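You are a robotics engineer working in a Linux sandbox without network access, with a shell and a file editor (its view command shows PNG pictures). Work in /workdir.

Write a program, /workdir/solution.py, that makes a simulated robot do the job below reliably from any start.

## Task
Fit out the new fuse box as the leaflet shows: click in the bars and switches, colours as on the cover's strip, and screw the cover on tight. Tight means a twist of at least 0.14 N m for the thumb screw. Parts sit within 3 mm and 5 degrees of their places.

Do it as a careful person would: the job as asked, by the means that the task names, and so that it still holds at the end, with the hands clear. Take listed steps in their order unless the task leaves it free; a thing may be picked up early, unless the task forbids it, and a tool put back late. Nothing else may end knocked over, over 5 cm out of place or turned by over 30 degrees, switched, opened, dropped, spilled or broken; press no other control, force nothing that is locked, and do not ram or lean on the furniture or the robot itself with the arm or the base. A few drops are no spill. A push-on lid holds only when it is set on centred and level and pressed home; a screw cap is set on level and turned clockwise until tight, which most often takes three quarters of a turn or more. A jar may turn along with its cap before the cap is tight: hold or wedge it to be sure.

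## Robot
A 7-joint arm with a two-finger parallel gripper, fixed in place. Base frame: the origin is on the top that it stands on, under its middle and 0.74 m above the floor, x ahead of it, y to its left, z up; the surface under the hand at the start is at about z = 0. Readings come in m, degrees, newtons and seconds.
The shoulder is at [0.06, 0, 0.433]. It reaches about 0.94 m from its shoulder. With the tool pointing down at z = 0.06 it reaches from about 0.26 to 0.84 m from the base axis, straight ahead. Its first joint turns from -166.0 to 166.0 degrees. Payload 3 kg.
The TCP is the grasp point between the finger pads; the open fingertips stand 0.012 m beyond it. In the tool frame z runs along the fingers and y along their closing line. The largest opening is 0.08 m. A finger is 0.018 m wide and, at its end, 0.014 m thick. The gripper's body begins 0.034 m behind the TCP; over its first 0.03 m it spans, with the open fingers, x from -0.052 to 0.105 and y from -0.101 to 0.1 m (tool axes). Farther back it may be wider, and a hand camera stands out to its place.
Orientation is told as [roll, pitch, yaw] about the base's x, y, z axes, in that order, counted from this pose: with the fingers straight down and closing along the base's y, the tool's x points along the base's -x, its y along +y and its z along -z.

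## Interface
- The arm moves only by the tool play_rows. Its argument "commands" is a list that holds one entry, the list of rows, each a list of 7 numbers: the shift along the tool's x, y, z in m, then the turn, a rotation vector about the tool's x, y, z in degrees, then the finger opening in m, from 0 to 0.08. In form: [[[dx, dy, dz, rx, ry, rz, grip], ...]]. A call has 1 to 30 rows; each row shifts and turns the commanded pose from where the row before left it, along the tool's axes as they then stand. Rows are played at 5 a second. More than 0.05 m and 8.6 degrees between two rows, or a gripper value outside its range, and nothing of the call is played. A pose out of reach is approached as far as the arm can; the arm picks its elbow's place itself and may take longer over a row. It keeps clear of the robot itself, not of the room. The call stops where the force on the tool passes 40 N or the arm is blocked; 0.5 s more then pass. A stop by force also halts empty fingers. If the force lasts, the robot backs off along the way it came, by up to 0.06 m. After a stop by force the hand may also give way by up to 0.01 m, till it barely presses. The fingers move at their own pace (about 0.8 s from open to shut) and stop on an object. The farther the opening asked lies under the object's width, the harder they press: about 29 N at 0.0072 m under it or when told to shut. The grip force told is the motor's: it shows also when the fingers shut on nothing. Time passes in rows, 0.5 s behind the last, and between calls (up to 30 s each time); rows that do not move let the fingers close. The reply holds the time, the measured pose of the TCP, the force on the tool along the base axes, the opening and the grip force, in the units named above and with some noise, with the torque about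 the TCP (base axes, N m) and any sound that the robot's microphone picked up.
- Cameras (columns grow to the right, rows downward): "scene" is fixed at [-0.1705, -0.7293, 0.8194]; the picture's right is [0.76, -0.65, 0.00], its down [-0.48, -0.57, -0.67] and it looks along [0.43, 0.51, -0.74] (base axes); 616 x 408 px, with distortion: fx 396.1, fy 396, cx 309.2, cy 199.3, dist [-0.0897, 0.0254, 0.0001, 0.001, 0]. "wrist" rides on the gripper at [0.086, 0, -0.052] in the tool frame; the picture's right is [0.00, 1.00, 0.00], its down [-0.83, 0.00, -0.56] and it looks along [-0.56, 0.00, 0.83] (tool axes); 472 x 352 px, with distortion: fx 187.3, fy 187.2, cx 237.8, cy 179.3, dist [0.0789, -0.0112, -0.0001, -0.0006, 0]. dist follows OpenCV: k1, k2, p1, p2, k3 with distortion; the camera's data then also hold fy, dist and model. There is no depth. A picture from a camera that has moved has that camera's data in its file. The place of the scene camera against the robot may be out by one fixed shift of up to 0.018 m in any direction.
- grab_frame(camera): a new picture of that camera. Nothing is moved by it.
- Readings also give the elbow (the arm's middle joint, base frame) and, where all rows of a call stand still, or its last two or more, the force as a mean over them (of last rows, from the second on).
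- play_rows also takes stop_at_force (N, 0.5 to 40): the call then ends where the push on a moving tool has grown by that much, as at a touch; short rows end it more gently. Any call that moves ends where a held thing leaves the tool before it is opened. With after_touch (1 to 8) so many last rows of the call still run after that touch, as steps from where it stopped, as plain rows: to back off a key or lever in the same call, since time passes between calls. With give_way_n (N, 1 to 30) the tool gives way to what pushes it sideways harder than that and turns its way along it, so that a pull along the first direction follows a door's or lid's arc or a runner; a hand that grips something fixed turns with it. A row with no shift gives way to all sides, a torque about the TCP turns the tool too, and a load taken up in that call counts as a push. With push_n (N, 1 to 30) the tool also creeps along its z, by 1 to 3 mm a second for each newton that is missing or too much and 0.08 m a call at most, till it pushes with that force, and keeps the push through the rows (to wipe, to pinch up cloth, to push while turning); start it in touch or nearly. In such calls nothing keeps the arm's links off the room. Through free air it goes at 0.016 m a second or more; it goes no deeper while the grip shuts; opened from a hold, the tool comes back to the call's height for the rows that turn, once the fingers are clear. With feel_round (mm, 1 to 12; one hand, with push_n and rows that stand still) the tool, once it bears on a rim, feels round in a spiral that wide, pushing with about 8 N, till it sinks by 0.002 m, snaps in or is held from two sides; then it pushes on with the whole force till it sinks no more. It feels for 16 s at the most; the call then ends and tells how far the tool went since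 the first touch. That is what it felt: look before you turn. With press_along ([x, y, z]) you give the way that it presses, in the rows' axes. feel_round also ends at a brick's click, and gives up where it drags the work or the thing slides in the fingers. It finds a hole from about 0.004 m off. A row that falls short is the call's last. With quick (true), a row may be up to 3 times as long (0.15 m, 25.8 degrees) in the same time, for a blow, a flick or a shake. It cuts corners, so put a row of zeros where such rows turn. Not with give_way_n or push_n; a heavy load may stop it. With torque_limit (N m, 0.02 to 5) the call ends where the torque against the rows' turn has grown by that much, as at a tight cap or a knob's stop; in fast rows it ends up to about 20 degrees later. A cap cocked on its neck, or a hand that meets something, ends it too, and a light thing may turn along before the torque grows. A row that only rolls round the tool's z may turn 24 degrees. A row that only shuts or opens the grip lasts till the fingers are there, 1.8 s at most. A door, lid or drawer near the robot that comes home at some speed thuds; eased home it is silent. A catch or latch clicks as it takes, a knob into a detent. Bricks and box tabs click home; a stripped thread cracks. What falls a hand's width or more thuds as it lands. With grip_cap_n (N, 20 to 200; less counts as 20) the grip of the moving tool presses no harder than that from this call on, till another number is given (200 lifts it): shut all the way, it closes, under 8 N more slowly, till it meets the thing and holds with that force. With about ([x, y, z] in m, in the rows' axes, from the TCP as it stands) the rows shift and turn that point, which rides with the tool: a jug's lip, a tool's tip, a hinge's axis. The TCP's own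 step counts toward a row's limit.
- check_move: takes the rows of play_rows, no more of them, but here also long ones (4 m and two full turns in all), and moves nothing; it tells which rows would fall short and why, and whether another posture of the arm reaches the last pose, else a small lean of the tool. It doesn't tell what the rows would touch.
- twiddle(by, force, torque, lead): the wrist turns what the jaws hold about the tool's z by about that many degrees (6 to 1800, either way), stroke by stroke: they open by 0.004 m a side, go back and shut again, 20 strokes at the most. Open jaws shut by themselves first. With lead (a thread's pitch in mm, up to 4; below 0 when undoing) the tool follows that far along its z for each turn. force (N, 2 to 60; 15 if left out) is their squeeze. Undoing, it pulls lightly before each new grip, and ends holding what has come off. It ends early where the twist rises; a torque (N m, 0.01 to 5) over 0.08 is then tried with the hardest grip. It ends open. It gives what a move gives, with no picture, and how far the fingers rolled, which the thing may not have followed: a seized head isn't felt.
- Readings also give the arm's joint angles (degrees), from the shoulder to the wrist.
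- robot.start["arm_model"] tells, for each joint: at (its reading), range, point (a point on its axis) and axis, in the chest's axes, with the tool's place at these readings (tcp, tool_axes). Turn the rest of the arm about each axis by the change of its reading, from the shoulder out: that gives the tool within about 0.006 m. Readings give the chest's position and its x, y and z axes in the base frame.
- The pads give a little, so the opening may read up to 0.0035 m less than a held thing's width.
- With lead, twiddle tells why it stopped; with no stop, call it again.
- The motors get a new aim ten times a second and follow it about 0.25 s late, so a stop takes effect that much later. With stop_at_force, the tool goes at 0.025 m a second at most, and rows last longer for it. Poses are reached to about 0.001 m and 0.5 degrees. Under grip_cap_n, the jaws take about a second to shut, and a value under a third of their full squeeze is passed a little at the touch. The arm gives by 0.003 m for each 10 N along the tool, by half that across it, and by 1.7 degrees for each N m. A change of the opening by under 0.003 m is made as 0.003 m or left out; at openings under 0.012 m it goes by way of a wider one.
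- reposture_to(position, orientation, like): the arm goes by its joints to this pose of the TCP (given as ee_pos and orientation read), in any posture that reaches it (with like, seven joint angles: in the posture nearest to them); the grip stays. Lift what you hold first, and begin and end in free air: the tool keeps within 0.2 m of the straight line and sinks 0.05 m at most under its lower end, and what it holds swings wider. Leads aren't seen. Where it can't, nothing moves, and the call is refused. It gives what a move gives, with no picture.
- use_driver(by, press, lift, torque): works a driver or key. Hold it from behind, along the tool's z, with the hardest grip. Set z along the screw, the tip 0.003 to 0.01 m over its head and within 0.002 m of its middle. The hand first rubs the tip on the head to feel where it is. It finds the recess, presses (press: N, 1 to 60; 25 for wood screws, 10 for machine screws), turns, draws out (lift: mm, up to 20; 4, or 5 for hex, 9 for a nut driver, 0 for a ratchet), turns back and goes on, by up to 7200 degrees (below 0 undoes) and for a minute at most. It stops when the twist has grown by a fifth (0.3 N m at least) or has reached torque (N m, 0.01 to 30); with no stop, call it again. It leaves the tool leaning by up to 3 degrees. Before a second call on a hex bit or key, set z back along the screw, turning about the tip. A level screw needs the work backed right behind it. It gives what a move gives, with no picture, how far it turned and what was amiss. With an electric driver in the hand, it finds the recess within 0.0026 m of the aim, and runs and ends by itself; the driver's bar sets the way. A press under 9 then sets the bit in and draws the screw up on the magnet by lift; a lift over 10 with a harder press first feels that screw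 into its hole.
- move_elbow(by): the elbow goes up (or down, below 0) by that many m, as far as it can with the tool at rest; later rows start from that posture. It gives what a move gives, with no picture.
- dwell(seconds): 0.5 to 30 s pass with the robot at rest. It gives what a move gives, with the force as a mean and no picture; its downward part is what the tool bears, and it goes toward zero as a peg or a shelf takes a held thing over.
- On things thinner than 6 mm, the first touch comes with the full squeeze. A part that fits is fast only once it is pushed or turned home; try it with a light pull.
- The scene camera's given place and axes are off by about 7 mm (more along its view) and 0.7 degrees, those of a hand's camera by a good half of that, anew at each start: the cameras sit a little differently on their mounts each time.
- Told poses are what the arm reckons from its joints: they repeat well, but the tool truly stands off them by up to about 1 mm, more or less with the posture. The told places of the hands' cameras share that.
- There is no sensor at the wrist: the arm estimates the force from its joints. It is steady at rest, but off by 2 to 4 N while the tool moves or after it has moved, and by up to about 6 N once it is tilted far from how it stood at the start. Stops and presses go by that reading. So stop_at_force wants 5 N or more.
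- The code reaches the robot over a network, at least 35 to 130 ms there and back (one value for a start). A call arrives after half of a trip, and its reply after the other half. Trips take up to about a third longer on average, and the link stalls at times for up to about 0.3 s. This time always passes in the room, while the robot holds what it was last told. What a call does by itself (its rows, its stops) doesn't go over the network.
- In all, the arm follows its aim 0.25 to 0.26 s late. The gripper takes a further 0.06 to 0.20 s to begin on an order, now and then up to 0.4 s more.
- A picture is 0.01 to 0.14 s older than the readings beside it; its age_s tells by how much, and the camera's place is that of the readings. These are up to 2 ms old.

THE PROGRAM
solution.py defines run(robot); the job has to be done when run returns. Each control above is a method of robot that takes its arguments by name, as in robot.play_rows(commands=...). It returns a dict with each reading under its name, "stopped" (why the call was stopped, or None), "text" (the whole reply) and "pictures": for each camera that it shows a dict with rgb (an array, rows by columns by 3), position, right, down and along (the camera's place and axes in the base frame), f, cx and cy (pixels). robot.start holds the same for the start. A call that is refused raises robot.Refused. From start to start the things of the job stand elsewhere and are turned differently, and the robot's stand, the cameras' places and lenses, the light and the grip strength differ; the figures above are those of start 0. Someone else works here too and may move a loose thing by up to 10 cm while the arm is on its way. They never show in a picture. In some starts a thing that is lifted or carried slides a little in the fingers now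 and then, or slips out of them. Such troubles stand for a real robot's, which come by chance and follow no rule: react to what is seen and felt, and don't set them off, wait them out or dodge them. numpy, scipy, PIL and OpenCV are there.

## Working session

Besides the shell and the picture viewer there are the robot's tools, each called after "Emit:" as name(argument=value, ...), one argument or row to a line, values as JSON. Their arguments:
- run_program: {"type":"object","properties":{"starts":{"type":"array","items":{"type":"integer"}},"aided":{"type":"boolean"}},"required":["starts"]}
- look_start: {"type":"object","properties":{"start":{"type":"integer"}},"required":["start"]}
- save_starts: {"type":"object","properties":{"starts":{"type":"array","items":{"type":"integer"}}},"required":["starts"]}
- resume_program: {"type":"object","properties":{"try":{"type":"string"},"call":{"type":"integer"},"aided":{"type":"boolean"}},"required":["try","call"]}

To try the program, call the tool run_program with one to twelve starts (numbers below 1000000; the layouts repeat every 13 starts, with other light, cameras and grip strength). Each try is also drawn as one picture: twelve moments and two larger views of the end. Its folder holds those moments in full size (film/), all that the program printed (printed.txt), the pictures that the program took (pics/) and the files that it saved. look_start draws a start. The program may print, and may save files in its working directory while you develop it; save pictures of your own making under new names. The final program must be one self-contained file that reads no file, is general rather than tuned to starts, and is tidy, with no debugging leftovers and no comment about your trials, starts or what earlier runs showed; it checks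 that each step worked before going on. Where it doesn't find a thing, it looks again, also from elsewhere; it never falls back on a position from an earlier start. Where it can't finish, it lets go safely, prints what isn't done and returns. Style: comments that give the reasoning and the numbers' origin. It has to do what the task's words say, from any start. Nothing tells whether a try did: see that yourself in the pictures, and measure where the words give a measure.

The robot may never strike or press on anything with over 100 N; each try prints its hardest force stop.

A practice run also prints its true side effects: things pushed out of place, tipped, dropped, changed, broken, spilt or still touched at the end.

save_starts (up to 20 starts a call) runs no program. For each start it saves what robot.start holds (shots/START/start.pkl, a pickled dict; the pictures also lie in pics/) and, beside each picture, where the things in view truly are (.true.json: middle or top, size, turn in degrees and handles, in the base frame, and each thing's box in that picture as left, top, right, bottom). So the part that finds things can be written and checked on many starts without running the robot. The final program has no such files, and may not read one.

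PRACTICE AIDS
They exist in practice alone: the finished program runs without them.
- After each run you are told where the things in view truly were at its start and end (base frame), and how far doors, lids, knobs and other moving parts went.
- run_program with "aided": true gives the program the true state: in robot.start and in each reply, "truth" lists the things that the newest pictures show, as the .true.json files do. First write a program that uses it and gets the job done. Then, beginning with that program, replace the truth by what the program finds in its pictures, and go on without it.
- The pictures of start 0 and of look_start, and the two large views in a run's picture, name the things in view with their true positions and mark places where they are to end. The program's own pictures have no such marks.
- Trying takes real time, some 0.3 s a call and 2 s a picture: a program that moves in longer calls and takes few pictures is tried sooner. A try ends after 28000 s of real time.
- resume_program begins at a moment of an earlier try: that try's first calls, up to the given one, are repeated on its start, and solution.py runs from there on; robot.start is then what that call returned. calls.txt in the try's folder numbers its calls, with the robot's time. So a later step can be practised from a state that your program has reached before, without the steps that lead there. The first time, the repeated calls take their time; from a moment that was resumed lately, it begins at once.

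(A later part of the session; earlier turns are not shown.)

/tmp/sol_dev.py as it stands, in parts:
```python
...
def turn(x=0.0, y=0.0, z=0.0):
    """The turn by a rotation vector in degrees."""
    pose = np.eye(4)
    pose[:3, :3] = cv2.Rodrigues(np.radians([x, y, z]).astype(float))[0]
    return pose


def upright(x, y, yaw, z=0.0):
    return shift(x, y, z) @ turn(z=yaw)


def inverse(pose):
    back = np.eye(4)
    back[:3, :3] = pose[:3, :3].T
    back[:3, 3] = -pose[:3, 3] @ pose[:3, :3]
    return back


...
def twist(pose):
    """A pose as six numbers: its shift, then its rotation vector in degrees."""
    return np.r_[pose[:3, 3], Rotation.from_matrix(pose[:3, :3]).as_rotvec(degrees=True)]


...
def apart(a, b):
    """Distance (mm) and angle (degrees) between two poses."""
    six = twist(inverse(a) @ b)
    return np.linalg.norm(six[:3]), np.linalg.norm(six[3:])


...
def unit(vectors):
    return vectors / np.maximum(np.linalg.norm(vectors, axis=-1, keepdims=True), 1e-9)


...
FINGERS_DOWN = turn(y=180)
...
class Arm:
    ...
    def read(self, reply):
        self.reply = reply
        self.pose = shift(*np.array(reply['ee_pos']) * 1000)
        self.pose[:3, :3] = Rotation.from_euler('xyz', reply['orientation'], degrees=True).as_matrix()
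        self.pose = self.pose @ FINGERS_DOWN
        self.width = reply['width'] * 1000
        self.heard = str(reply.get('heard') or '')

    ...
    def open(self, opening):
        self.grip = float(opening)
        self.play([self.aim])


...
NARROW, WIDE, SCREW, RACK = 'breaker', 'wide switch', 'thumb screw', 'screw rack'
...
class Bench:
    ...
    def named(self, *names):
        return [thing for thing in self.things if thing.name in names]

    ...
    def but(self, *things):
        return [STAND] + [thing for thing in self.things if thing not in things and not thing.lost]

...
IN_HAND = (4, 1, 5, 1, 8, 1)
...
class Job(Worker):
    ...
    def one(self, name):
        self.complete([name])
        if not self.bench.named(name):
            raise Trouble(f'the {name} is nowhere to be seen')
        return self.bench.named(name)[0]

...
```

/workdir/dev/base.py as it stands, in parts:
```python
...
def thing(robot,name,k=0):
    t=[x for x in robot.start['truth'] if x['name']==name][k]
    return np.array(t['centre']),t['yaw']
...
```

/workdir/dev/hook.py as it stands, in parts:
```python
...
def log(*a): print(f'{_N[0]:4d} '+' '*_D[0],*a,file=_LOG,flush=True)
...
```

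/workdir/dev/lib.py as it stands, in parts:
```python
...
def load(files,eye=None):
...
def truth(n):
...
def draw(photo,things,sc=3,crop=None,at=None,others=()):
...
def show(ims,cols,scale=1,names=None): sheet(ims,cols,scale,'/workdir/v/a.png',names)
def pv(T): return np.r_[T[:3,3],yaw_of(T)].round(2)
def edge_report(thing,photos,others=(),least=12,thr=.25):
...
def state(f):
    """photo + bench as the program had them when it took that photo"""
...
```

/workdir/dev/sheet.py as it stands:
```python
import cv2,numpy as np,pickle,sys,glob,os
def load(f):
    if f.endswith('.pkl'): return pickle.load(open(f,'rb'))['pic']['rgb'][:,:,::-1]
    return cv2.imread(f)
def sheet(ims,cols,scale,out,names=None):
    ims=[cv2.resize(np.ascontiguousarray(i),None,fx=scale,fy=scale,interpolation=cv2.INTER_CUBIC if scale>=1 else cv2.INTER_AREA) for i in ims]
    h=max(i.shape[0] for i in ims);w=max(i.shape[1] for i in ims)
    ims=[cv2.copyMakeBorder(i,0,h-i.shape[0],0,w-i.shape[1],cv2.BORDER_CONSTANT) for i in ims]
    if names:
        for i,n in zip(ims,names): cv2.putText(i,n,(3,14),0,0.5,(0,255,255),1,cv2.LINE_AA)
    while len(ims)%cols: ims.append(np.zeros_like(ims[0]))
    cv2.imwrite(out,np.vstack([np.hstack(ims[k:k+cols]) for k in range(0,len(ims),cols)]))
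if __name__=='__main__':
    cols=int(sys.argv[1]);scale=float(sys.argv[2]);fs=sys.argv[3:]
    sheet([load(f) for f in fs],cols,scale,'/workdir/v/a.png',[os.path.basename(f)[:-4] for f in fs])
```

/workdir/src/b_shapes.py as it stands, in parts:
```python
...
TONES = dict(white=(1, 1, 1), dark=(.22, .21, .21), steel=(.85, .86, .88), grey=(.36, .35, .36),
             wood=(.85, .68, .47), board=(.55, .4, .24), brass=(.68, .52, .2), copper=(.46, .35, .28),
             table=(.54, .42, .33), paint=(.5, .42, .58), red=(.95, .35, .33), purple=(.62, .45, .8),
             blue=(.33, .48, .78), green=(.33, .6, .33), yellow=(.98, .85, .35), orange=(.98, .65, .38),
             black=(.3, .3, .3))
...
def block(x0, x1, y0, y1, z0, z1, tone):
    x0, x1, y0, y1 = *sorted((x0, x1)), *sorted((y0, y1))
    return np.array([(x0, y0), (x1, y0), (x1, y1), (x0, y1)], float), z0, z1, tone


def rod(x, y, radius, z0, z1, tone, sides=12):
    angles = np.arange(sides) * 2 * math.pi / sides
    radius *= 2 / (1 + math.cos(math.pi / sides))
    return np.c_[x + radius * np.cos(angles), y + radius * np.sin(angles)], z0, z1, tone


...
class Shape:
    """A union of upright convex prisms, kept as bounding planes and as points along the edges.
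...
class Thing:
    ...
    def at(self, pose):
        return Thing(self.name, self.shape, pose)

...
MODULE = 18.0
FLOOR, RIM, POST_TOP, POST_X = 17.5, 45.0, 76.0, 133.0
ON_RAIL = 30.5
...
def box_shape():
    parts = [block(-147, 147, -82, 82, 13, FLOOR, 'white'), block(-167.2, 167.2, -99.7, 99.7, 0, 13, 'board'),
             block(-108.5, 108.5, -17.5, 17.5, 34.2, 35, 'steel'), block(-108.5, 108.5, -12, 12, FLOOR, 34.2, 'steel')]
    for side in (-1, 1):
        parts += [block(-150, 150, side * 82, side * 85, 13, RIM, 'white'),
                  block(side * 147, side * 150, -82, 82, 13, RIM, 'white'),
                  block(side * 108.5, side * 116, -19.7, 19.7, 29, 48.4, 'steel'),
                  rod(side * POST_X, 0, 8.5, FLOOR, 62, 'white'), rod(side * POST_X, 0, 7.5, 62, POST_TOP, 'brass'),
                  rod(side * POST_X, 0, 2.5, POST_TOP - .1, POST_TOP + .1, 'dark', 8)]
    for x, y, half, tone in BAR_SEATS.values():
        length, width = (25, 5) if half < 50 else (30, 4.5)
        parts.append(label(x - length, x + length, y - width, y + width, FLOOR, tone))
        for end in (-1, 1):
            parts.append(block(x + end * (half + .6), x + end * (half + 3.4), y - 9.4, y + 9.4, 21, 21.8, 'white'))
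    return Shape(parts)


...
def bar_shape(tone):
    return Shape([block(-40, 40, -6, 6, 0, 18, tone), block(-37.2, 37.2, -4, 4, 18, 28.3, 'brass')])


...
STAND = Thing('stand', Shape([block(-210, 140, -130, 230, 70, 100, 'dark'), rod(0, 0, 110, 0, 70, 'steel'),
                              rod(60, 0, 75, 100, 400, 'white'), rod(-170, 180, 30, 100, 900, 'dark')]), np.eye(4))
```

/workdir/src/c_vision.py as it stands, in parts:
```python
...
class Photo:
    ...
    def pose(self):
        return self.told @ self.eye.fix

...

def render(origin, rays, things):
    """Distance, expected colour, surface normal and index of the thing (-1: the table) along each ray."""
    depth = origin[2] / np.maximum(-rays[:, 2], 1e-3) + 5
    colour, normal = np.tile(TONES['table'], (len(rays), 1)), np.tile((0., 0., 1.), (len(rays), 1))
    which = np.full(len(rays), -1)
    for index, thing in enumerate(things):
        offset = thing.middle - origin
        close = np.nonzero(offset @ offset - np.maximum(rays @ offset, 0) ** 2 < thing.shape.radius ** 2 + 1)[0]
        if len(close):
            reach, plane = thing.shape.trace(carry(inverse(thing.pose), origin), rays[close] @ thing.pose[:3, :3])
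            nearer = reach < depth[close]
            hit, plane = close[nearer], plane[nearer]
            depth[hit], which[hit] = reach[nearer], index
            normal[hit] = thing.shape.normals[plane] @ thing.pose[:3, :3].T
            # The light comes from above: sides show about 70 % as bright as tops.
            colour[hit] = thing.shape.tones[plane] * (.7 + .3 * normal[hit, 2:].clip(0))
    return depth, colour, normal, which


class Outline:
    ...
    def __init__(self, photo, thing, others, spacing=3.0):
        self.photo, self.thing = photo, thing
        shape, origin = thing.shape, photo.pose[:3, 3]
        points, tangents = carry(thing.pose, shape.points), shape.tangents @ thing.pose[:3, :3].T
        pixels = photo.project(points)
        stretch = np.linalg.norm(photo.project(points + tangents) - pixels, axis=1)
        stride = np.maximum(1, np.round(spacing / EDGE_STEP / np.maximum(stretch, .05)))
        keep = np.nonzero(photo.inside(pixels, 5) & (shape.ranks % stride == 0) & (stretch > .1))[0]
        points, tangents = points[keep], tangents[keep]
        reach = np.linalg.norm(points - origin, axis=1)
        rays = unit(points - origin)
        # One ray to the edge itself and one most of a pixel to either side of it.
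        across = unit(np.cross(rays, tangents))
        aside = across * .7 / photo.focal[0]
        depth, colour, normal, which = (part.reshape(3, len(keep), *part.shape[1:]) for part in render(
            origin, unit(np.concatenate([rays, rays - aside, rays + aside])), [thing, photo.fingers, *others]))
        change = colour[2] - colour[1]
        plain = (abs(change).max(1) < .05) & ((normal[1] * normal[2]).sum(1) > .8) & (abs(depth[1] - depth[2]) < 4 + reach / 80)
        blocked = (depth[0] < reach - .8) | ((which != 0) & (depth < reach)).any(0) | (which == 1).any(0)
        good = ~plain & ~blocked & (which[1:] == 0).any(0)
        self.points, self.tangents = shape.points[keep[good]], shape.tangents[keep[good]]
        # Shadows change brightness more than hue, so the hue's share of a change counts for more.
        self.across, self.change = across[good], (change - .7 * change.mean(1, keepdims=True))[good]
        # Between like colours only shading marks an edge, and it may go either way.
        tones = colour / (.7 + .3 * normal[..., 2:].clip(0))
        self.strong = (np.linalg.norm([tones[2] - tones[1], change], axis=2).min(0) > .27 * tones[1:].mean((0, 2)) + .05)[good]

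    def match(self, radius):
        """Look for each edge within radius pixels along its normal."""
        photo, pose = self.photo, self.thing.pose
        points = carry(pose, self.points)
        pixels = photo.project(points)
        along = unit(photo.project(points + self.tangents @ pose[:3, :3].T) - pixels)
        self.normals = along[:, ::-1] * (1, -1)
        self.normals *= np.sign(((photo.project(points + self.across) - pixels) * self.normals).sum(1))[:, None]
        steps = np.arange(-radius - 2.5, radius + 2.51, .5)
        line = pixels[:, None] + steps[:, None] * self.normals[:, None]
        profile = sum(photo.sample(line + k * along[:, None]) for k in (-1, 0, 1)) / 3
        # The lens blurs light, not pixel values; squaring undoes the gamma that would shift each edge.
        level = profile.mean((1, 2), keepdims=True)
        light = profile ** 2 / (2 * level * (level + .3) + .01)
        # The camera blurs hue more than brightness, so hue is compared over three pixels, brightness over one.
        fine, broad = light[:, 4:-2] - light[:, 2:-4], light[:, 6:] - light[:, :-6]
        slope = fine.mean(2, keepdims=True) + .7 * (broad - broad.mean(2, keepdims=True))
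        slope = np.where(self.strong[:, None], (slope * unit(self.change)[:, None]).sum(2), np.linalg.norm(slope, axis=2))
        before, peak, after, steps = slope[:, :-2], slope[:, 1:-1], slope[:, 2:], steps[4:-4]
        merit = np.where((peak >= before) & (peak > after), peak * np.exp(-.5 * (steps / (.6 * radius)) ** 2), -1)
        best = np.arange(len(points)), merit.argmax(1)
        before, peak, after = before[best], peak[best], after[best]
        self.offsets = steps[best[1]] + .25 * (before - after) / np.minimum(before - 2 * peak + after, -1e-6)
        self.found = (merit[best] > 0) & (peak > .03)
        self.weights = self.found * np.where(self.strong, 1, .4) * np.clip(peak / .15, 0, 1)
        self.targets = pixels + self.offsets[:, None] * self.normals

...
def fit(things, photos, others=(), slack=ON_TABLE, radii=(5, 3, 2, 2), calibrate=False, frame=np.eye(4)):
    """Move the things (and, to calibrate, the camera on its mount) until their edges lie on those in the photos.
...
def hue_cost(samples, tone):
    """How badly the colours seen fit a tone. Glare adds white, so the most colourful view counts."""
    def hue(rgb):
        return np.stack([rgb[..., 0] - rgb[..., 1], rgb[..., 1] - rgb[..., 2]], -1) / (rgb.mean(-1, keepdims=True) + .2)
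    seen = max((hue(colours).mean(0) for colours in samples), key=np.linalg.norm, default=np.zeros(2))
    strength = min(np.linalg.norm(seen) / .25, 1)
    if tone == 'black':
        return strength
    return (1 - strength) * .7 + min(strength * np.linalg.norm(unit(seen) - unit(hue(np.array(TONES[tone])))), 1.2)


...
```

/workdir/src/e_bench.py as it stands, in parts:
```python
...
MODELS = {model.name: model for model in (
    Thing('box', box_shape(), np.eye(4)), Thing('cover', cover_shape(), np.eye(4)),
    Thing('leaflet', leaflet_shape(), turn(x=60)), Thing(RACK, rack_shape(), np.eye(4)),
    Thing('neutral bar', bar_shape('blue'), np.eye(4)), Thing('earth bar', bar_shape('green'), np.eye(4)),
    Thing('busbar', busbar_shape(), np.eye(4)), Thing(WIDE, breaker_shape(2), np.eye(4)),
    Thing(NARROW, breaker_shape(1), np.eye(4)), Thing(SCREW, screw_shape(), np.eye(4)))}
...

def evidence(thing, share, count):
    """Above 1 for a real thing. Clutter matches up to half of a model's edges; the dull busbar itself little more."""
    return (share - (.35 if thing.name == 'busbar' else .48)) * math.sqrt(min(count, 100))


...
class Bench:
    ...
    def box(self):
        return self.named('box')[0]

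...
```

```bash
cd /workdir && ls runs/ runs/011_start11 | head -120; cut -c1-170 runs/011_start11/log.txt | grep -v ' photo$' | head -130
```

```text
runs/:
002_start2
003_start1
004_start1
005_start11
006_start11
007_start1
008_start11
009_start11
010_start13
010_start14
010_start15
010_start16
010_start17
010_start18
010_start19
010_start20
010_start21
010_start22
010_start23
010_start24
011_start11

runs/011_start11:
calls.txt
film
film.png
log.txt
p0002.pkl
p0004.pkl
p0006.pkl
p0008.pkl
p0010.pkl
p0012.pkl
p0014.pkl
p0016.pkl
p0018.pkl
p0021.pkl
p0024.pkl
p0027.pkl
p0030.pkl
p0033.pkl
p0036.pkl
p0039.pkl
p0042.pkl
p0046.pkl
p0049.pkl
p0054.pkl
p0060.pkl
p0063.pkl
p0074.pkl
p0080.pkl
p0083.pkl
p0132.pkl
p0139.pkl
p0145.pkl
p0148.pkl
p0168.pkl
p0172.pkl
p0175.pkl
p0179.pkl
p0182.pkl
p0186.pkl
p0189.pkl
p0193.pkl
p0196.pkl
p0200.pkl
p0203.pkl
p0207.pkl
p0210.pkl
p0214.pkl
p0217.pkl
pics
printed.txt
s01.pkl
s02.pkl
s03.pkl
s04.pkl
s05.pkl
solution.py
   0  survey
  30   complete  [,,]
  42   fix [ 3.6  2.   5.   0.1 -0.1  0. ] cpu 121
  42   box@[338.3 250.7   1.4  -0.   -0.1   5.1] 
  42   cover@[-20.  280.2   0.3  -0.   -0.1  -7.7] 
  42   busbar@[355.6 419.    0.4  -0.    0.  172.8] 
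  42   wide switch@[597.2 272.8   0.5   0.   -0.   11.8] purple
  42   breaker@[793.9 329.1   0.4  -0.    0.   -0.6] blue
  42   breaker@[648.4 442.5   0.3  -0.   -0.   17.6] black
  42   screw rack@[560.4 450.6   0.1   0.   -0.    0.8] 
  42   thumb screw@[535.4 450.2   8.1   0.   -0.    0.8] 
  42   thumb screw@[585.4 450.9   8.1   0.   -0.    0.8] 
  42   neutral bar@[ 51.3 475.2   0.1  -0.   -0.   -1. ] 
  42   wide switch@[589.  137.5   0.6  -0.    0.  -16.4] red
  42   breaker@[667.8 314.9   0.4  -0.   -0.   -7.6] yellow
  42   earth bar@[151.2 447.3   0.2  -0.    0.  163. ] 
  42   breaker@[723.  443.2   0.4   0.   -0.  -25.2] orange
  42   breaker@[605.7 274.6   0.4  -0.   -0.   11.8] 
  42   leaflet@[ 352.2 -129.5   -0.     0.1   90.   155.8] 
  42   breaker@[588.2 271.4   0.4  -0.   -0.   12. ] 
  42   breaker@[667.5 315.    0.1  -0.    0.   -7.2] 
  42   breaker@[698.8 208.6   0.1  -0.   -0.   -0.5] green
  42  === step 1 clock 121.1 cpu 121
  43  read_cover
  43   complete [cover]
  49   ['green', 'orange', 'blue', 'yellow', 'black', 'blue', 'blue', 'black', 'purple', 'red']
  49  === step 2 clock 133.3 cpu 121
  50  place_box
  50   merit 25 box@[338.3 250.7   1.4  -0.   -0.1   5.1]
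  50  === step 3 clock 134.2 cpu 121
  51  fit_bar neutral bar
  51   complete [neutral bar]
  51   grasp neutral bar@[ 51.3 475.2   0.1  -0.   -0.   -1. ]   
  56    > play_ro {'stop_at_force': 9} [ 51.7 474.4  23.6] F [-1.0, 1.4, 1.0] w 28.0   
  57    grip [   0.6    0.3   23.2   -0.3    0.5 -179.8] w 11.3 q [78.4, 44.1, 6.0, 130.5, -37.0, 6.6, -59.9]
  57   bring [60.  60.  17.5  0.   0.   0. ] 0 8
  60    hold [(0.92, 79)] [  -0.4    0.4   21.4   -0.3    0.  -179.6]
  60    refresh box True [(0.89, 336)] moved [-0.4 -0.6  0.  -0.   0.  -0. ]
  62    > play_ro {'stop_at_force': 9} [391.5 315.8  48.7] F [-2.3, 0.9, -0.1] w 11.3   
  63    hold [(0.71, 85)] [ -0.3   0.7  22.5   3.7   0.5 180. ]
  63    refresh box True [(0.85, 60)] moved [-0.  -0.   0.3 -0.   0.  -0.1]
  64   push_home [10,18,27]
  65    > play_ro {'push_n': 10} [391.9 316.2  46. ] F [-3.7, -0.8, 9.0] w 11.3   
  66    > play_ro {'push_n': 18} [392.  316.4  42. ] F [-2.1, 2.0, 11.9] w 11.4   
  67    > play_ro {'push_n': 27} [392.4 316.4  40.6] F [-3.8, -3.1, 26.5] w 11.3  HEARD snap 
  68    > play_ro {'push_n': 2} [392.4 316.4  40.6] F [2.5, 3.0, 1.5] w 11.3   
  68    clicked [60.4 60.6 16.4 -0.  -0.1 -0.1]
  70  === step 4 clock 166.3 cpu 122
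  71  fit_bar earth bar
  71   complete [earth bar]
  71   grasp earth bar@[150.7 445.9   0.2  -0.    0.  164. ]   
  74    refresh box True [(0.91, 43)] moved [-0.6 -0.9 -0.1 -0.  -0.   0. ]
  76    > play_ro {'stop_at_force': 9} [149.7 446.2  22.2] F [-1.0, 1.4, 1.4] w 28.3   
  77    grip [ 0.3  0.3 22.1  0.3 -0.  -0. ] w 11.3 q [68.8, 43.0, 3.5, 133.8, -34.4, 4.3, -57.9]
  77   bring [-60.   60.   17.5   0.    0.    0. ] 0 8
  80    hold [(0.88, 84)] [ 0.  -0.9 20.9  0.8 -0.8 -0.1]
  80    refresh box True [(0.9, 328)] moved [ 1.3  2.2 -0.  -0.   0.   0.1]
  82    > play_ro {'stop_at_force': 9} [272.4 304.6  47. ] F [0.3, 1.1, 0.9] w 11.3   
  83    hold [(0.73, 85)] [ 1.7 -0.5 20.4  0.4 -0.7  0.6]
  83    refresh box True [(0.88, 58)] moved [-0.1  0.2  0.3 -0.  -0.  -0. ]
  88   push_home [10,18,27]
  89    > play_ro {'push_n': 10} [275.1 305.7  45.3] F [-2.6, -0.6, 9.4] w 11.3   
  90    > play_ro {'push_n': 18} [275.1 305.7  45.3] F [-3.6, -1.8, 15.5] w 11.3   
  91    > play_ro {'push_n': 27} [275.1 305.7  45.2] F [-5.4, -3.8, 24.4] w 11.3   
  92    > play_ro {'push_n': 2} [275.  305.7  45.3] F [-0.9, 1.2, -0.3] w 11.3   
  92    NO CLICK [-59.9  59.9  23.2  -0.2  -0.2   0.2]
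  97   push_home [10,18,27]
  98    > play_ro {'push_n': 10} [276.1 305.5  45.4] F [-2.0, 0.4, 5.2] w 11.3   
  99    > play_ro {'push_n': 18} [276.2 305.5  45.3] F [-3.4, -2.1, 16.4] w 11.3   
 100    > play_ro {'push_n': 27} [276.2 305.6  45.3] F [-2.4, -4.9, 24.7] w 11.3   
 101    > play_ro {'push_n': 2} [275.7 305.5  45.4] F [-1.0, 1.0, 1.4] w 11.3   
 101    NO CLICK [-59.3  59.8  23.3   0.1  -0.    0.1]
 106   push_home [10,18,27]
 107    > play_ro {'push_n': 10} [274.1 306.   44.9] F [-1.5, -1.2, 9.2] w 11.3   
 108    > play_ro {'push_n': 18} [273.4 306.1  42.7] F [-5.3, -3.2, 17.6] w 11.3   
 109    > play_ro {'push_n': 27} [273.4 306.1  42.4] F [-6.3, -5.1, 26.9] w 11.3   
 110    > play_ro {'push_n': 2} [273.6 306.   42.7] F [-0.4, 0.3, 2.4] w 11.3   
 110    NO CLICK [-61.3  60.4  20.6   0.1   0.1   0.1]
 115   push_home [10,18,27]
 116    > play_ro {'push_n': 10} [274.1 306.2  42.7] F [-3.4, -3.8, 8.8] w 11.3   
 117    > play_ro {'push_n': 18} [274.  306.2  42.5] F [-5.2, -6.2, 16.3] w 11.3   
 118    > play_ro {'push_n': 27} [274.  306.2  42.5] F [-6.2, -6.0, 27.7] w 11.3   
 119    > play_ro {'push_n': 2} [274.  306.3  42.8] F [-2.3, -2.5, 2.7] w 11.3   
 119    NO CLICK [-61.   60.6  20.7  -0.1   0.3   0.1]
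 124   push_home [10,18,27]
 125    > play_ro {'push_n': 10} [274.4 305.4  42.4] F [-4.2, 1.6, 7.7] w 11.3   
 126    > play_ro {'push_n': 18} [274.4 305.6  42.3] F [-6.0, -0.5, 17.6] w 11.3   
 127    > play_ro {'push_n': 27} [274.4 305.6  42.2] F [-6.7, 0.4, 25.2] w 11.3   
 128    > play_ro {'push_n': 2} [274.5 305.6  42.7] F [-2.8, 2.0, 3.0] w 11.3   
 128    NO CLICK [-60.5  60.   20.6   0.2   0.2  -0.1]
 128   TROUBLE the earth bar does not click in
 129  put_down earth bar@[242.9 394.9   0.    0.    0.  -25. ]
 132   hold [(0.82, 92)] [ 0.5 -0.3 22.2  0.2 -0.9  0.7]
 134   > play_ro {'stop_at_force': 9} [243.7 394.8  23.8] F [-1.4, 0.8, -0.2] w 11.3 STOP stopped in row 28: the force on the tool changed by as much as was asked; the co
 136  fit_bar earth bar
 136   complete [earth bar]
 136   grasp earth bar@[242.9 394.9   0.    0.    0.  -25. ]   
 139    refresh earth bar True [(0.78, 160)] moved [-2.9 -0.8  0.  -0.  -0.   0.7]
 139    refresh box True [(0.98, 162)] moved [-0.8 -0.9 -0.2  0.  -0.   0.1]
 141    > play_ro {'stop_at_force': 9} [240.7 395.5  22.7] F [-0.1, 0.8, 1.3] w 28.3   
 142    grip [  0.5   0.2  22.8  -0.2  -0.  179.9] w 11.3 q [58.5, 41.9, 0.4, 137.5, -34.4, 0.6, -62.4]
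 142   bring [-60.   60.   17.5   0.    0.    0. ] 0 8
 145    hold [(0.84, 87)] [  0.5   0.6  24.3   0.1  -0.2 179.8]
 145    refresh box True [(0.9, 365)] moved [ 0.3 -0.3 -0.1 -0.  -0.  -0.1]
 147    > play_ro {'stop_at_force': 9} [273.5 305.7  51.1] F [-0.9, 1.1, 0.6] w 10.9   
 148    hold [(0.65, 110), (0.6, 89), (0.79, 90)] [  0.8   0.8  28.6  13.1  -1.1 179.2]
 148    refresh box True [(0.88, 92)] moved [-0.1 -0.3  0.3 -0.   0.   0. ]
 153   push_home [10,18,27]
 154    > play_ro {'push_n': 10} [274.4 306.4  49.1] F [-2.6, -0.9, 8.1] w 10.9   
 155    > play_ro {'push_n': 18} [275.1 306.2  47.2] F [-3.0, -1.6, 18.1] w 11.0   
 156    > play_ro {'push_n': 27} [275.1 306.2  47.2] F [-3.6, -3.6, 30.3] w 11.0   
 157    > play_ro {'push_n': 2} [273.8 305.8  47.9] F [-1.8, -0.8, 3.3] w 11.0   
 157    NO CLICK [-59.6  60.3  17.6  -0.   -0.1  -0.1]
 158   push_home [10,18,27]
 159    > play_ro {'push_n': 10} [274.3 305.6  52.1] F [-4.1, -0.9, 9.0] w 11.0   
 160    > play_ro {'push_n': 18} [274.7 305.9  45.8] F [-4.4, -1.2, 16.5] w 11.0   
 161    > play_ro {'push_n': 27} [274.  305.7  44.5] F [-5.7, -4.1, 27.4] w 11.2  HEARD snap 
 162    > play_ro {'push_n': 2} [274.  305.7  44.5] F [-2.4, 0.4, 1.7] w 11.2   
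 162    clicked [-59.4  60.2  14.2  -0.   -0.2   0. ]
 164  === step 5 clock 305.0 cpu 123
 165  fit_bar busbar
 165   complete [busbar]
 165   grasp busbar@[355.1 419.4   0.4   0.    0.  173. ]   
 168    refresh box None [(0.56, 450)] moved [0. 0. 0. 0. 0. 0.]
 168    TROUBLE the busbar is not as it seemed
 169  find_again busbar@[355.1 419.4   0.4   0.    0.  173. ]
 172   found busbar@[355.1 420.2   0.   -0.   -0.  172.9]
 172  fit_bar busbar
 172   complete [busbar]
 172   grasp busbar@[355.1 420.2   0.   -0.   -0.  172.9]   
```

```bash
cd /workdir && cat > dev/t14.py <<'E'
from lib import *
ims=[]
for f,c in (('p0168',(640,420)),('p0172',(640,420))):
    ph,b=state(f'/workdir/runs/011_start11/{f}.pkl')
    t=b.named('busbar')[0]
    ims.append(draw(ph,[],sc=4,crop=(1000,700),at=t.middle))
    ims.append(draw(ph,[t],sc=4,crop=(1000,700),others=b.but(t)))
show(ims,2,.8)
E
cd dev && python t14.py
```

```text
(no output)
```

View /workdir/v/a.png

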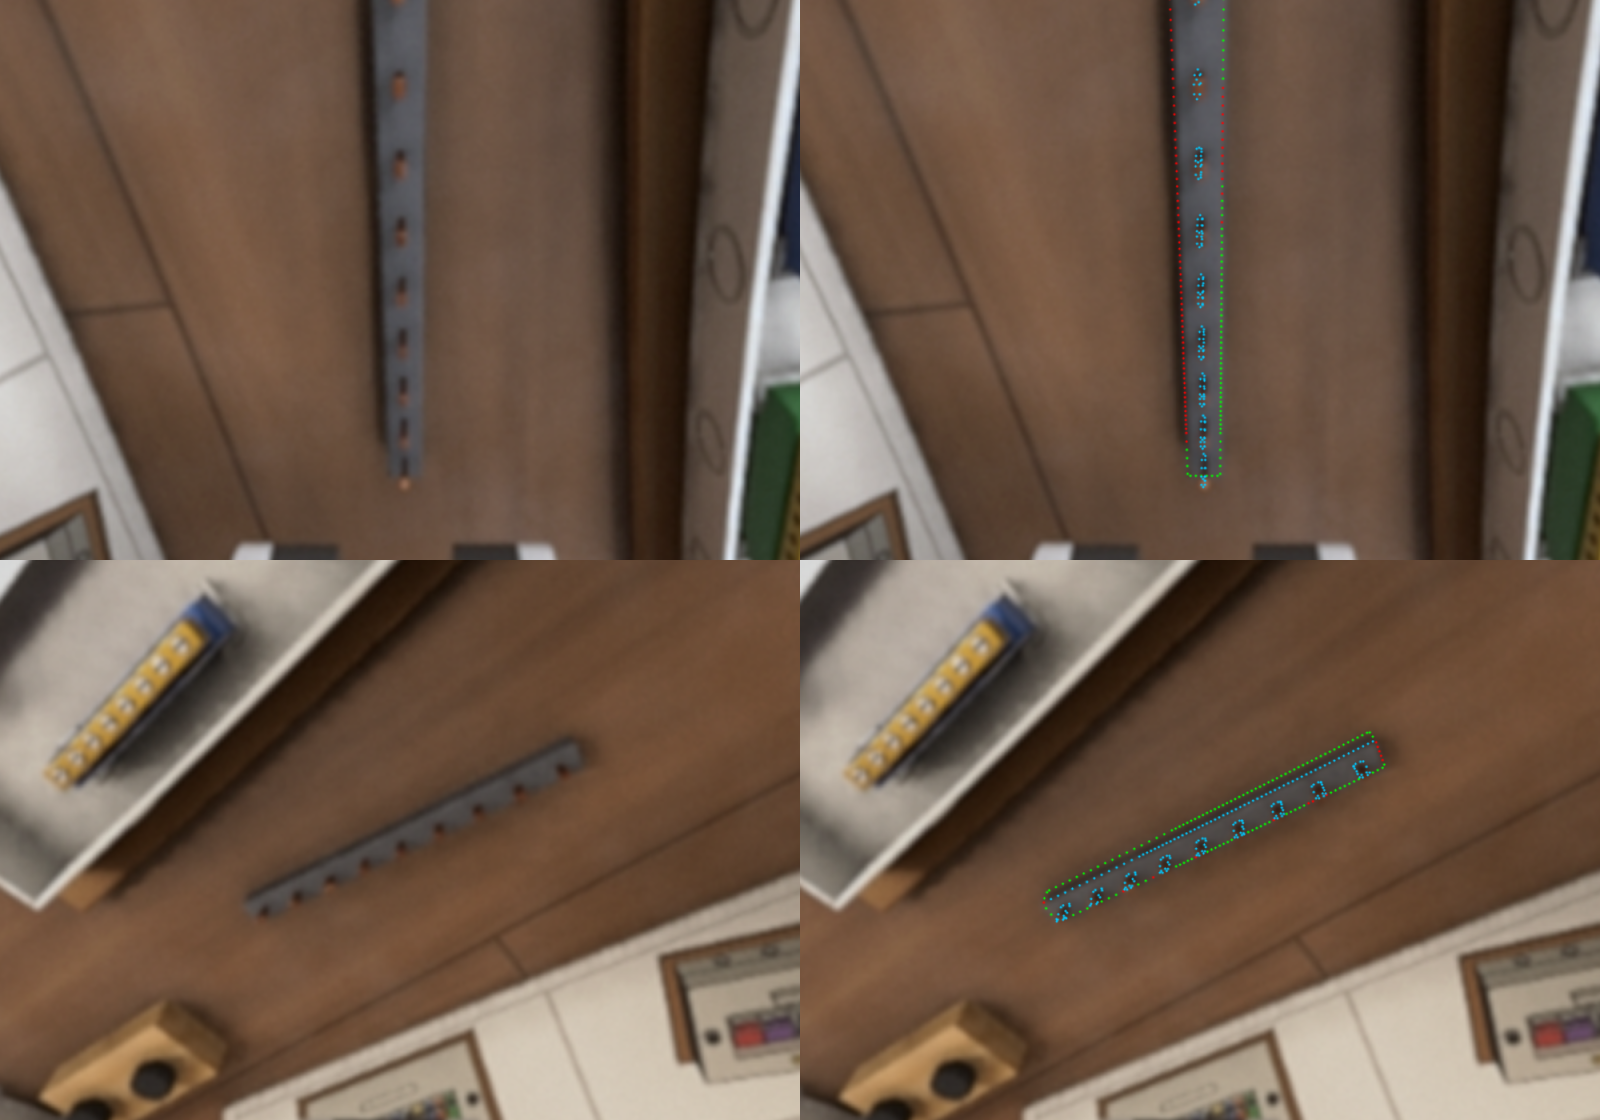

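```bash
cd /workdir && cat dev/t9.py dev/t7.py; ls dev/*.npy *.npy 2>/dev/null; export OMP_NUM_THREADS=1 OPENBLAS_NUM_THREADS=1; cd dev; time python t9.py
```

```text
import lib;from lib import *
F=pickle.load(open('fits010.pkl','rb'))
rng=np.random.default_rng(0)
for thr in (0,):
  R={};Fa={}
  for n in range(13,25,2):
    ph=load(sorted(glob.glob(f'/workdir/runs/010_start{n}/ring*.pkl')));T=truth(n);ph[0].eye.fix=F[n][0]
    for t in T:
        if t.name==SCREW: continue
        if t.name=='switch': t=Thing(t.name,breaker_shape(2 if t.colour in('red','purple') else 1),t.pose);o=[x for x in T if np.abs(x.pose-t.pose).max()>1e-6]
        else: o=[x for x in T if x is not t]
        (s,),(c,)=fit([t],ph,o+[STAND]);R.setdefault(t.name,[]).append(s)
        if t.name!='switch' or rng.random()<.3:
            u=t.at(upright(rng.uniform(250,450),rng.uniform(-500,500),rng.uniform(0,360)));(s,),(c,)=fit([u],ph,[STAND])
            if c>30: Fa.setdefault(t.name,[]).append(s)
  print(thr);[print('  ',k,np.percentile(v,[0,25,50]).round(2),'false',np.percentile(Fa.get(k,[0]),[50,100]).round(2)) for k,v in R.items()]
import lib;from lib import *
F=pickle.load(open('fits010.pkl','rb'))
for n in map(int,sys.argv[1:]):
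    ph=load(sorted(glob.glob(f'/workdir/runs/010_start{n}/ring*.pkl')));T=truth(n);t0=time.time()
    b=Bench();b.discover(['box','cover'],ph);t1=time.time()
    ph[0].eye.fix=F[n][0];fit(b.things,ph,[STAND])
    b.discover(['leaflet'],ph);t2=time.time()
    b.discover(KIT,ph);t3=time.time()
    o=[]
    for t in b.things:
        k=min(T[:16],key=lambda x:np.linalg.norm((x.pose-t.pose)[:2,3]));d=np.linalg.norm((k.pose-t.pose)[:2,3]);a=abs(wrap(yaw_of(k.pose)-yaw_of(t.pose)))
        if t.name in('busbar','earth bar','neutral bar','screw rack'): a=min(a,180-a)
        if t.name=='leaflet': o.append(f'leaflet {pv(t.pose)} {t.evidence:.1f}');continue
        c=''
        if t.name in SWITCH_COLOURS:
            sm=colours_of(t,'paint',ph,b.but(t));c=min(SWITCH_COLOURS[t.name],key=lambda c:hue_cost(sm,c));c='' if c==k.colour else f'!{c}/{k.colour}'
        o.append(f'{t.name[:3]} {t.evidence:.1f}'+(f' BAD {d:.0f}mm {a:.0f}d' if d>7 or a>4 else '')+c)
    print(n,f'{t1-t0:.0f}+{t2-t1:.0f}+{t3-t2:.0f}s missing',b.missing(),len(b.named(NARROW)),' | '.join(o))
dev/fix11.npy
dev/h11.npy
dev/h11b.npy
dev/leaf0.npy
dev/leaf1.npy
dev/leaf10.npy
dev/leaf11.npy
dev/leaf12.npy
dev/leaf2.npy
dev/leaf3.npy
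dev/leaf4.npy
dev/leaf5.npy
dev/leaf6.npy
dev/leaf7.npy
dev/leaf8.npy
dev/leaf9.npy
0
   box [0.82 0.85 0.88] false [0.06 0.21]
   cover [0.88 0.94 0.95] false [0.12 0.21]
   busbar [0.56 0.61 0.7 ] false [0.05 0.08]
   earth bar [0.61 0.66 0.68] false [0.07 0.13]
   neutral bar [0.   0.48 0.6 ] false [0.1  0.13]
   wide switch [0.73 0.8  0.87] false [0.16 0.25]
   breaker [0.61 0.76 0.81] false [0.13 0.36]
   screw rack [1. 1. 1.] false [0.15 0.32]
real	0m10.038s
user	0m9.848s
sys	0m0.160s
```

```bash
cd /workdir && cat > dev/t14.py <<'E'
from lib import *
ims=[]
for f,nm in (('p0054','neutral bar'),('p0060','neutral bar'),('p0063','neutral bar'),('p0083','earth bar')):
    ph,b=state(f'/workdir/runs/011_start11/{f}.pkl')
    t=b.named(nm)[0]
    if b.held: t.pose=ph.tool@inverse(b.grip.pose)
    ims.append(draw(ph,[],sc=4,crop=(500,900),at=t.middle))
show(ims,4,.8)
E
cd dev && python t14.py
```

```text
(no output)
```

View /workdir/v/a.png

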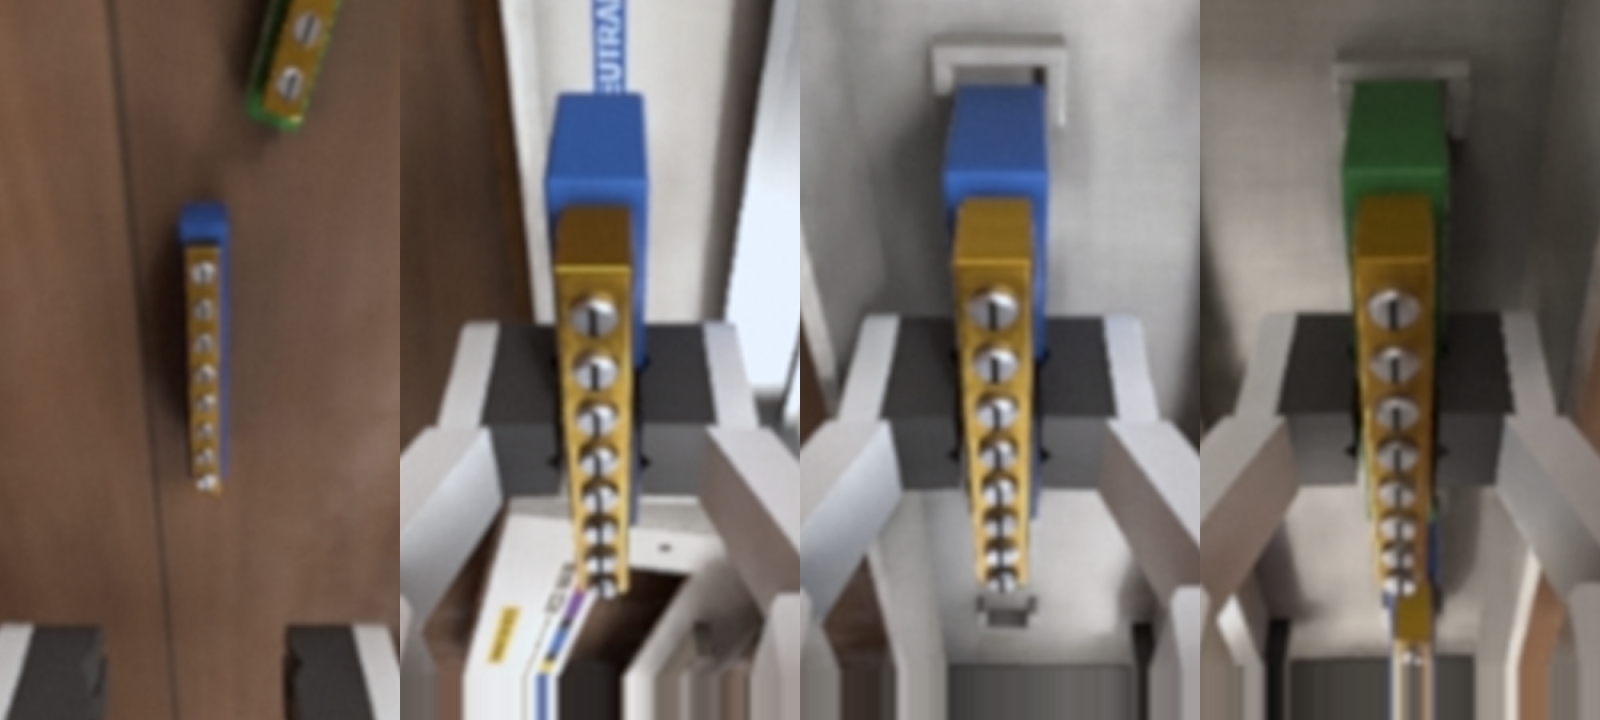

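```bash
cd /workdir && python - <<'E'
import re
p='src/b_shapes.py';s=open(p).read()
s=s.replace("""            parts.append(block(x + end * (half + .6), x + end * (half + 3.4), y - 9.4, y + 9.4, 21, 21.8, 'white'))
""","""            inner, outer = x + end * (half + .6), x + end * (half + 3.6)
            parts.append(block(inner, outer, y - 9.6, y + 9.6, FLOOR, CLIP_TOP, 'white'))
            parts += [block(inner - end * 7, inner, y + side * 6.6, y + side * 9.6, FLOOR, CLIP_TOP, 'white') for side in (-1, 1)]
""")
s=s.replace("FLOOR, RIM, POST_TOP, POST_X = 17.5, 45.0, 76.0, 133.0","FLOOR, CLIP_TOP, RIM, POST_TOP, POST_X = 17.5, 23.5, 45.0, 76.0, 133.0")
s=s.replace("""    return Shape([block(-40, 40, -6, 6, 0, 18, tone), block(-37.2, 37.2, -4, 4, 18, 28.3, 'brass')])
""","""    heads = [rod(x, 0, 2.6, 28, 29.5, 'steel', 6) for x in (np.arange(8) - 3.5) * 9]
    return Shape([block(-40, 40, -6, 6, 0, 18, tone), block(-37, 37, -4, 4, 18, 28, 'brass')] + heads)
""")
s=s.replace("copper=(.46, .35, .28)","copper=(.5, .3, .2)")
open(p,'w').write(s)
p='src/c_vision.py';s=open(p).read()
s=s.replace("""        # Shadows change brightness more than hue, so the hue's share of a change counts for more.
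        self.across, self.change = across[good], (change - .7 * change.mean(1, keepdims=True))[good]
""","""        # A shadow keeps the hue but can outweigh a small step in brightness.
        step = np.log(colour[2].mean(1) / colour[1].mean(1))[:, None]
        self.across, self.change = across[good], (hue(colour[2]) - hue(colour[1]) + LUM * (step - step.clip(-DEAD, DEAD)))[good]
""")
s=s.replace("""        level = profile.mean((1, 2), keepdims=True)
        light = profile ** 2 / (2 * level * (level + .3) + .01)
        # The camera blurs hue more than brightness, so hue is compared over three pixels, brightness over one.
        fine, broad = light[:, 4:-2] - light[:, 2:-4], light[:, 6:] - light[:, :-6]
        slope = fine.mean(2, keepdims=True) + .7 * (broad - broad.mean(2, keepdims=True))
        slope = np.where(self.strong[:, None], (slope * unit(self.change)[:, None]).sum(2), np.linalg.norm(slope, axis=2))
""","""        level = profile.mean((1, 2), keepdims=True)
        light, hues = (profile ** 2).mean(2, keepdims=True) / (2 * level * (level + .3) + .01), hue(profile)
        # The camera blurs hue more than brightness, so hue is compared over three pixels, brightness over one.
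        fine = light[:, 4:-2] - light[:, 2:-4]
        slope = fine + HUE * (hues[:, 6:] - hues[:, :-6])
        wanted = (slope * unit(self.change)[:, None]).sum(2)
        slope = np.where(self.strong[:, None], wanted + SH * np.minimum(wanted, abs(fine[..., 0])), np.linalg.norm(slope, axis=2))
""")
s=s.replace("""def render(origin""","""LUM, DEAD, HUE, SH = .3, .35, .5, 1.


def hue(rgb):
    \"\"\"Colours with their brightness taken out.\"\"\"
    level = rgb.mean(-1, keepdims=True).clip(0)
    return (rgb - level) / (level + .12)


def render(origin""")
open(p,'w').write(s)
E
cat > dev/t9.py <<'E'
import lib;from lib import *
F=pickle.load(open('fits010.pkl','rb'))
for par in sys.argv[1:]:
  rng=np.random.default_rng(0)
  exec(par,lib.__dict__)
  R={};Fa={};Er={}
  for n in range(13,25,1):
    ph=load(sorted(glob.glob(f'/workdir/runs/010_start{n}/ring*.pkl')));T=truth(n);ph[0].eye.fix=F[n][0]
    for t in T:
        if t.name==SCREW: continue
        o=[x for x in T if x is not t];P=t.pose
        u=t.at(P@upright(*rng.normal(0,2,2),rng.normal(0,1.5)))
        (s,),(c,)=fit([u],ph,o+[STAND],radii=(8,5,3,2,2))
        if c>20: R.setdefault(t.name,[]).append(s);Er.setdefault(t.name,[]).append(apart(P,u.pose))
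        if t.name!=NARROW or rng.random()<.3:
          for k in range(2):
            u=t.at(upright(rng.uniform(250,450),rng.uniform(-500,500),rng.uniform(0,360)));(s,),(c,)=fit([u],ph,[STAND],radii=(8,5,3,2,2))
            if c>30: Fa.setdefault(t.name,[]).append(s)
  print(par);[print('  ',k,np.percentile(v,[0,25,50]).round(2),'false',np.percentile(Fa.get(k,[0]),[50,90,100]).round(2),'err',np.percentile(Er[k],[50,90],axis=0).T.ravel().round(2)) for k,v in R.items()]
E
export OMP_NUM_THREADS=1 OPENBLAS_NUM_THREADS=1; cd dev; (python t9.py "SH=1" "SH=0" > /tmp/o1 &  python t9.py "SH=1;DEAD=0" "SH=.5;HUE=.8" > /tmp/o2; wait); cat /tmp/o1 /tmp/o2
```

```text
SH=1
   box [0.85 0.88 0.9 ] false [0.14 0.2  0.21] err [0.96 1.72 0.31 0.43]
   cover [0.93 0.94 0.95] false [0.19 0.26 0.34] err [1.15 2.17 0.38 0.53]
   busbar [0.75 0.82 0.84] false [0.1  0.18 0.23] err [1.19 2.23 0.18 0.49]
   earth bar [0.75 0.78 0.8 ] false [0.14 0.23 0.26] err [1.38 2.53 0.31 0.75]
   neutral bar [0.57 0.64 0.68] false [0.15 0.21 0.24] err [1.65 2.66 0.35 0.94]
   wide switch [0.66 0.79 0.85] false [0.19 0.31 0.5 ] err [1.03 1.84 0.24 0.45]
   breaker [0.57 0.77 0.83] false [0.19 0.26 0.8 ] err [1.21 3.13 0.34 0.69]
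   screw rack [0.99 1.   1.  ] false [0.22 0.37 0.51] err [1.16 2.31 0.21 0.67]
SH=0
   box [0.83 0.86 0.89] false [0.09 0.11 0.14] err [0.97 1.7  0.31 0.43]
   cover [0.93 0.95 0.96] false [0.11 0.17 0.22] err [1.15 2.17 0.38 0.54]
   busbar [0.67 0.77 0.79] false [0.05 0.1  0.22] err [1.25 2.35 0.19 0.49]
   earth bar [0.65 0.7  0.73] false [0.08 0.16 0.19] err [1.45 2.5  0.3  0.73]
   neutral bar [0.5  0.54 0.62] false [0.08 0.16 0.18] err [1.71 2.71 0.38 0.99]
   wide switch [0.63 0.75 0.81] false [0.12 0.21 0.45] err [1.02 1.85 0.22 0.49]
   breaker [0.57 0.75 0.79] false [0.12 0.19 0.79] err [1.27 3.1  0.32 0.71]
   screw rack [0.99 1.   1.  ] false [0.14 0.25 0.36] err [1.16 2.32 0.21 0.7 ]
SH=1;DEAD=0
   box [0.83 0.87 0.89] false [0.2  0.25 0.28] err [0.96 1.73 0.31 0.43]
   cover [0.93 0.93 0.95] false [0.21 0.3  0.39] err [1.15 2.15 0.37 0.53]
   busbar [0.75 0.82 0.84] false [0.21 0.27 0.4 ] err [1.3  2.18 0.21 0.6 ]
   earth bar [0.78 0.82 0.84] false [0.22 0.27 0.29] err [1.44 2.5  0.27 0.76]
   neutral bar [0.63 0.71 0.74] false [0.18 0.27 0.32] err [1.67 2.71 0.4  1.05]
   wide switch [0.69 0.8  0.88] false [0.24 0.36 0.5 ] err [0.99 1.84 0.21 0.53]
   breaker [0.57 0.78 0.82] false [0.24 0.33 0.84] err [1.32 3.13 0.34 0.66]
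   screw rack [0.99 1.   1.  ] false [0.29 0.44 0.56] err [1.17 2.29 0.21 0.69]
SH=.5;HUE=.8
   box [0.82 0.87 0.89] false [0.15 0.21 0.23] err [0.97 1.73 0.31 0.43]
   cover [0.92 0.94 0.95] false [0.18 0.26 0.34] err [1.15 2.16 0.38 0.53]
   busbar [0.7  0.8  0.82] false [0.18 0.26 0.36] err [1.27 2.3  0.19 0.53]
   earth bar [0.76 0.78 0.82] false [0.18 0.27 0.28] err [1.44 2.47 0.28 0.75]
   neutral bar [0.59 0.63 0.7 ] false [0.16 0.23 0.28] err [1.66 2.69 0.4  1.08]
   wide switch [0.68 0.79 0.87] false [0.2  0.32 0.5 ] err [0.99 1.85 0.21 0.52]
   breaker [0.6  0.77 0.83] false [0.19 0.29 0.83] err [1.31 3.01 0.33 0.63]
   screw rack [0.99 1.   1.  ] false [0.25 0.42 0.56] err [1.17 2.3  0.2  0.69]
```

```bash
cd /workdir && python - <<'E'
p='src/c_vision.py';s=open(p).read()
s=s.replace("LUM, DEAD, HUE, SH = .3, .35, .5, 1.\n\n\n","")
s=s.replace("LUM * (step - step.clip(-DEAD, DEAD))",".3 * (step - step.clip(-.35, .35))").replace("HUE * (hues",".5 * (hues").replace("SH * np.minimum","np.minimum")
s=s.replace("""    def hue(rgb):
        return np.stack([rgb[..., 0] - rgb[..., 1], rgb[..., 1] - rgb[..., 2]], -1) / (rgb.mean(-1, keepdims=True) + .2)
    seen = max((hue(colours).mean(0)""","""    def tint(rgb):
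        return np.stack([rgb[..., 0] - rgb[..., 1], rgb[..., 1] - rgb[..., 2]], -1) / (rgb.mean(-1, keepdims=True) + .2)
    seen = max((tint(colours).mean(0)""").replace("unit(hue(np.array(TONES[tone])))","unit(tint(np.array(TONES[tone])))")
open(p,'w').write(s)
p='src/e_bench.py';s=open(p).read()
s=s.replace('''def evidence(thing, share, count):
    """Above 1 for a real thing. Clutter matches up to half of a model's edges; the dull busbar itself little more."""
    return (share - (.35 if thing.name == 'busbar' else .48)) * math.sqrt(min(count, 100))''','''def evidence(share, count):
    """Above 1 for a real thing; clutter matches up to half of a model's edges."""
    return (share - .46) * math.sqrt(min(count, 100))''').replace("evidence(thing, share","evidence(share")
open(p,'w').write(s)
E
cat > dev/t14.py <<'E'
from lib import *
ims=[]
for f,nm in (('p0060','neutral bar'),('p0063','neutral bar'),('p0080','earth bar'),('p0083','earth bar'),('p0145','earth bar'),('p0148','earth bar')):
    ph,b=state(f'/workdir/runs/011_start11/{f}.pkl')
    t=b.named(nm)[0];t.shape=MODELS[nm].shape;b.box.shape=MODELS['box'].shape
    t.pose=ph.tool@inverse(b.grip.pose)
    r=fit([t],[ph],b.but(t),IN_HAND,(8,5,3,2,2),frame=ph.tool)
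    r2=fit([b.box],[ph],b.but(b.box),(5,5,2,.05,.05,4),(8,5,3,2,2))
    print(f,r,r2,twist(inverse(ph.tool@FINGERS_DOWN)@t.pose@turn(z=0 if (inverse(ph.tool@FINGERS_DOWN)@t.pose)[0,0]>0 else 180)),pv(b.box.pose),pv(inverse(b.box.pose)@t.pose))
    if f in('p0063','p0083','p0148'): ims.append(draw(ph,[t,b.box],sc=4,crop=(650,1100),at=t.middle))
    if f=='p0060': edge_report(t,[ph],b.but(t),least=3,thr=.15)
show(ims,3,.9)
E
cd dev && python t14.py
```

```text
p0060 (array([0.61]), array([147.])) (array([0.91]), array([336.])) [ -0.12   0.27 -23.2    0.12   2.68  -0.61] [337.97 250.15   1.51   5.05] [ 60.4   59.73 107.67  -0.29]
bias toward dark px 0.082
[40.  0.  0.] t [0. 1. 0.] n 6 S move [ 0.55 -0.   -0.37] fit 0.9
[37.  0. 28.] t [0. 1. 0.] n 4 - move [ 0.18  0.   -0.22] fit 0.97
p0063 (array([0.72]), array([139.])) (array([1.]), array([49.])) [  0.19   0.56 -20.62  -0.03  -0.31  -0.1 ] [337.89 250.09   1.77   4.97] [58.49 59.66 26.38  0.33]
p0080 (array([0.81]), array([136.])) (array([0.92]), array([326.])) [ -1.58   0.09 -22.09  -1.12   3.15  -0.61] [338.42 251.49   1.65   5.13] [-62.86  57.72 106.6   -0.37]
p0083 (array([0.68]), array([142.])) (array([0.98]), array([48.])) [ -2.41   1.1  -19.6    0.07   1.66   0.13] [338.39 251.63   1.95   5.12] [-62.87  59.61  25.88  -0.05]
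p0145 (array([0.78]), array([166.])) (array([0.89]), array([312.])) [  0.67   0.47 -23.77   0.1   -0.71  -0.19] [337.92 250.4    1.55   5.08] [-61.54  59.19 106.52  -0.35]
p0148 (array([0.81]), array([165.])) (array([1.]), array([53.])) [ -0.04   0.5  -23.48   0.41  -0.4   -0.46] [337.86 250.06   1.93   5.07] [-59.5   60.24  26.14  -0.63]
```

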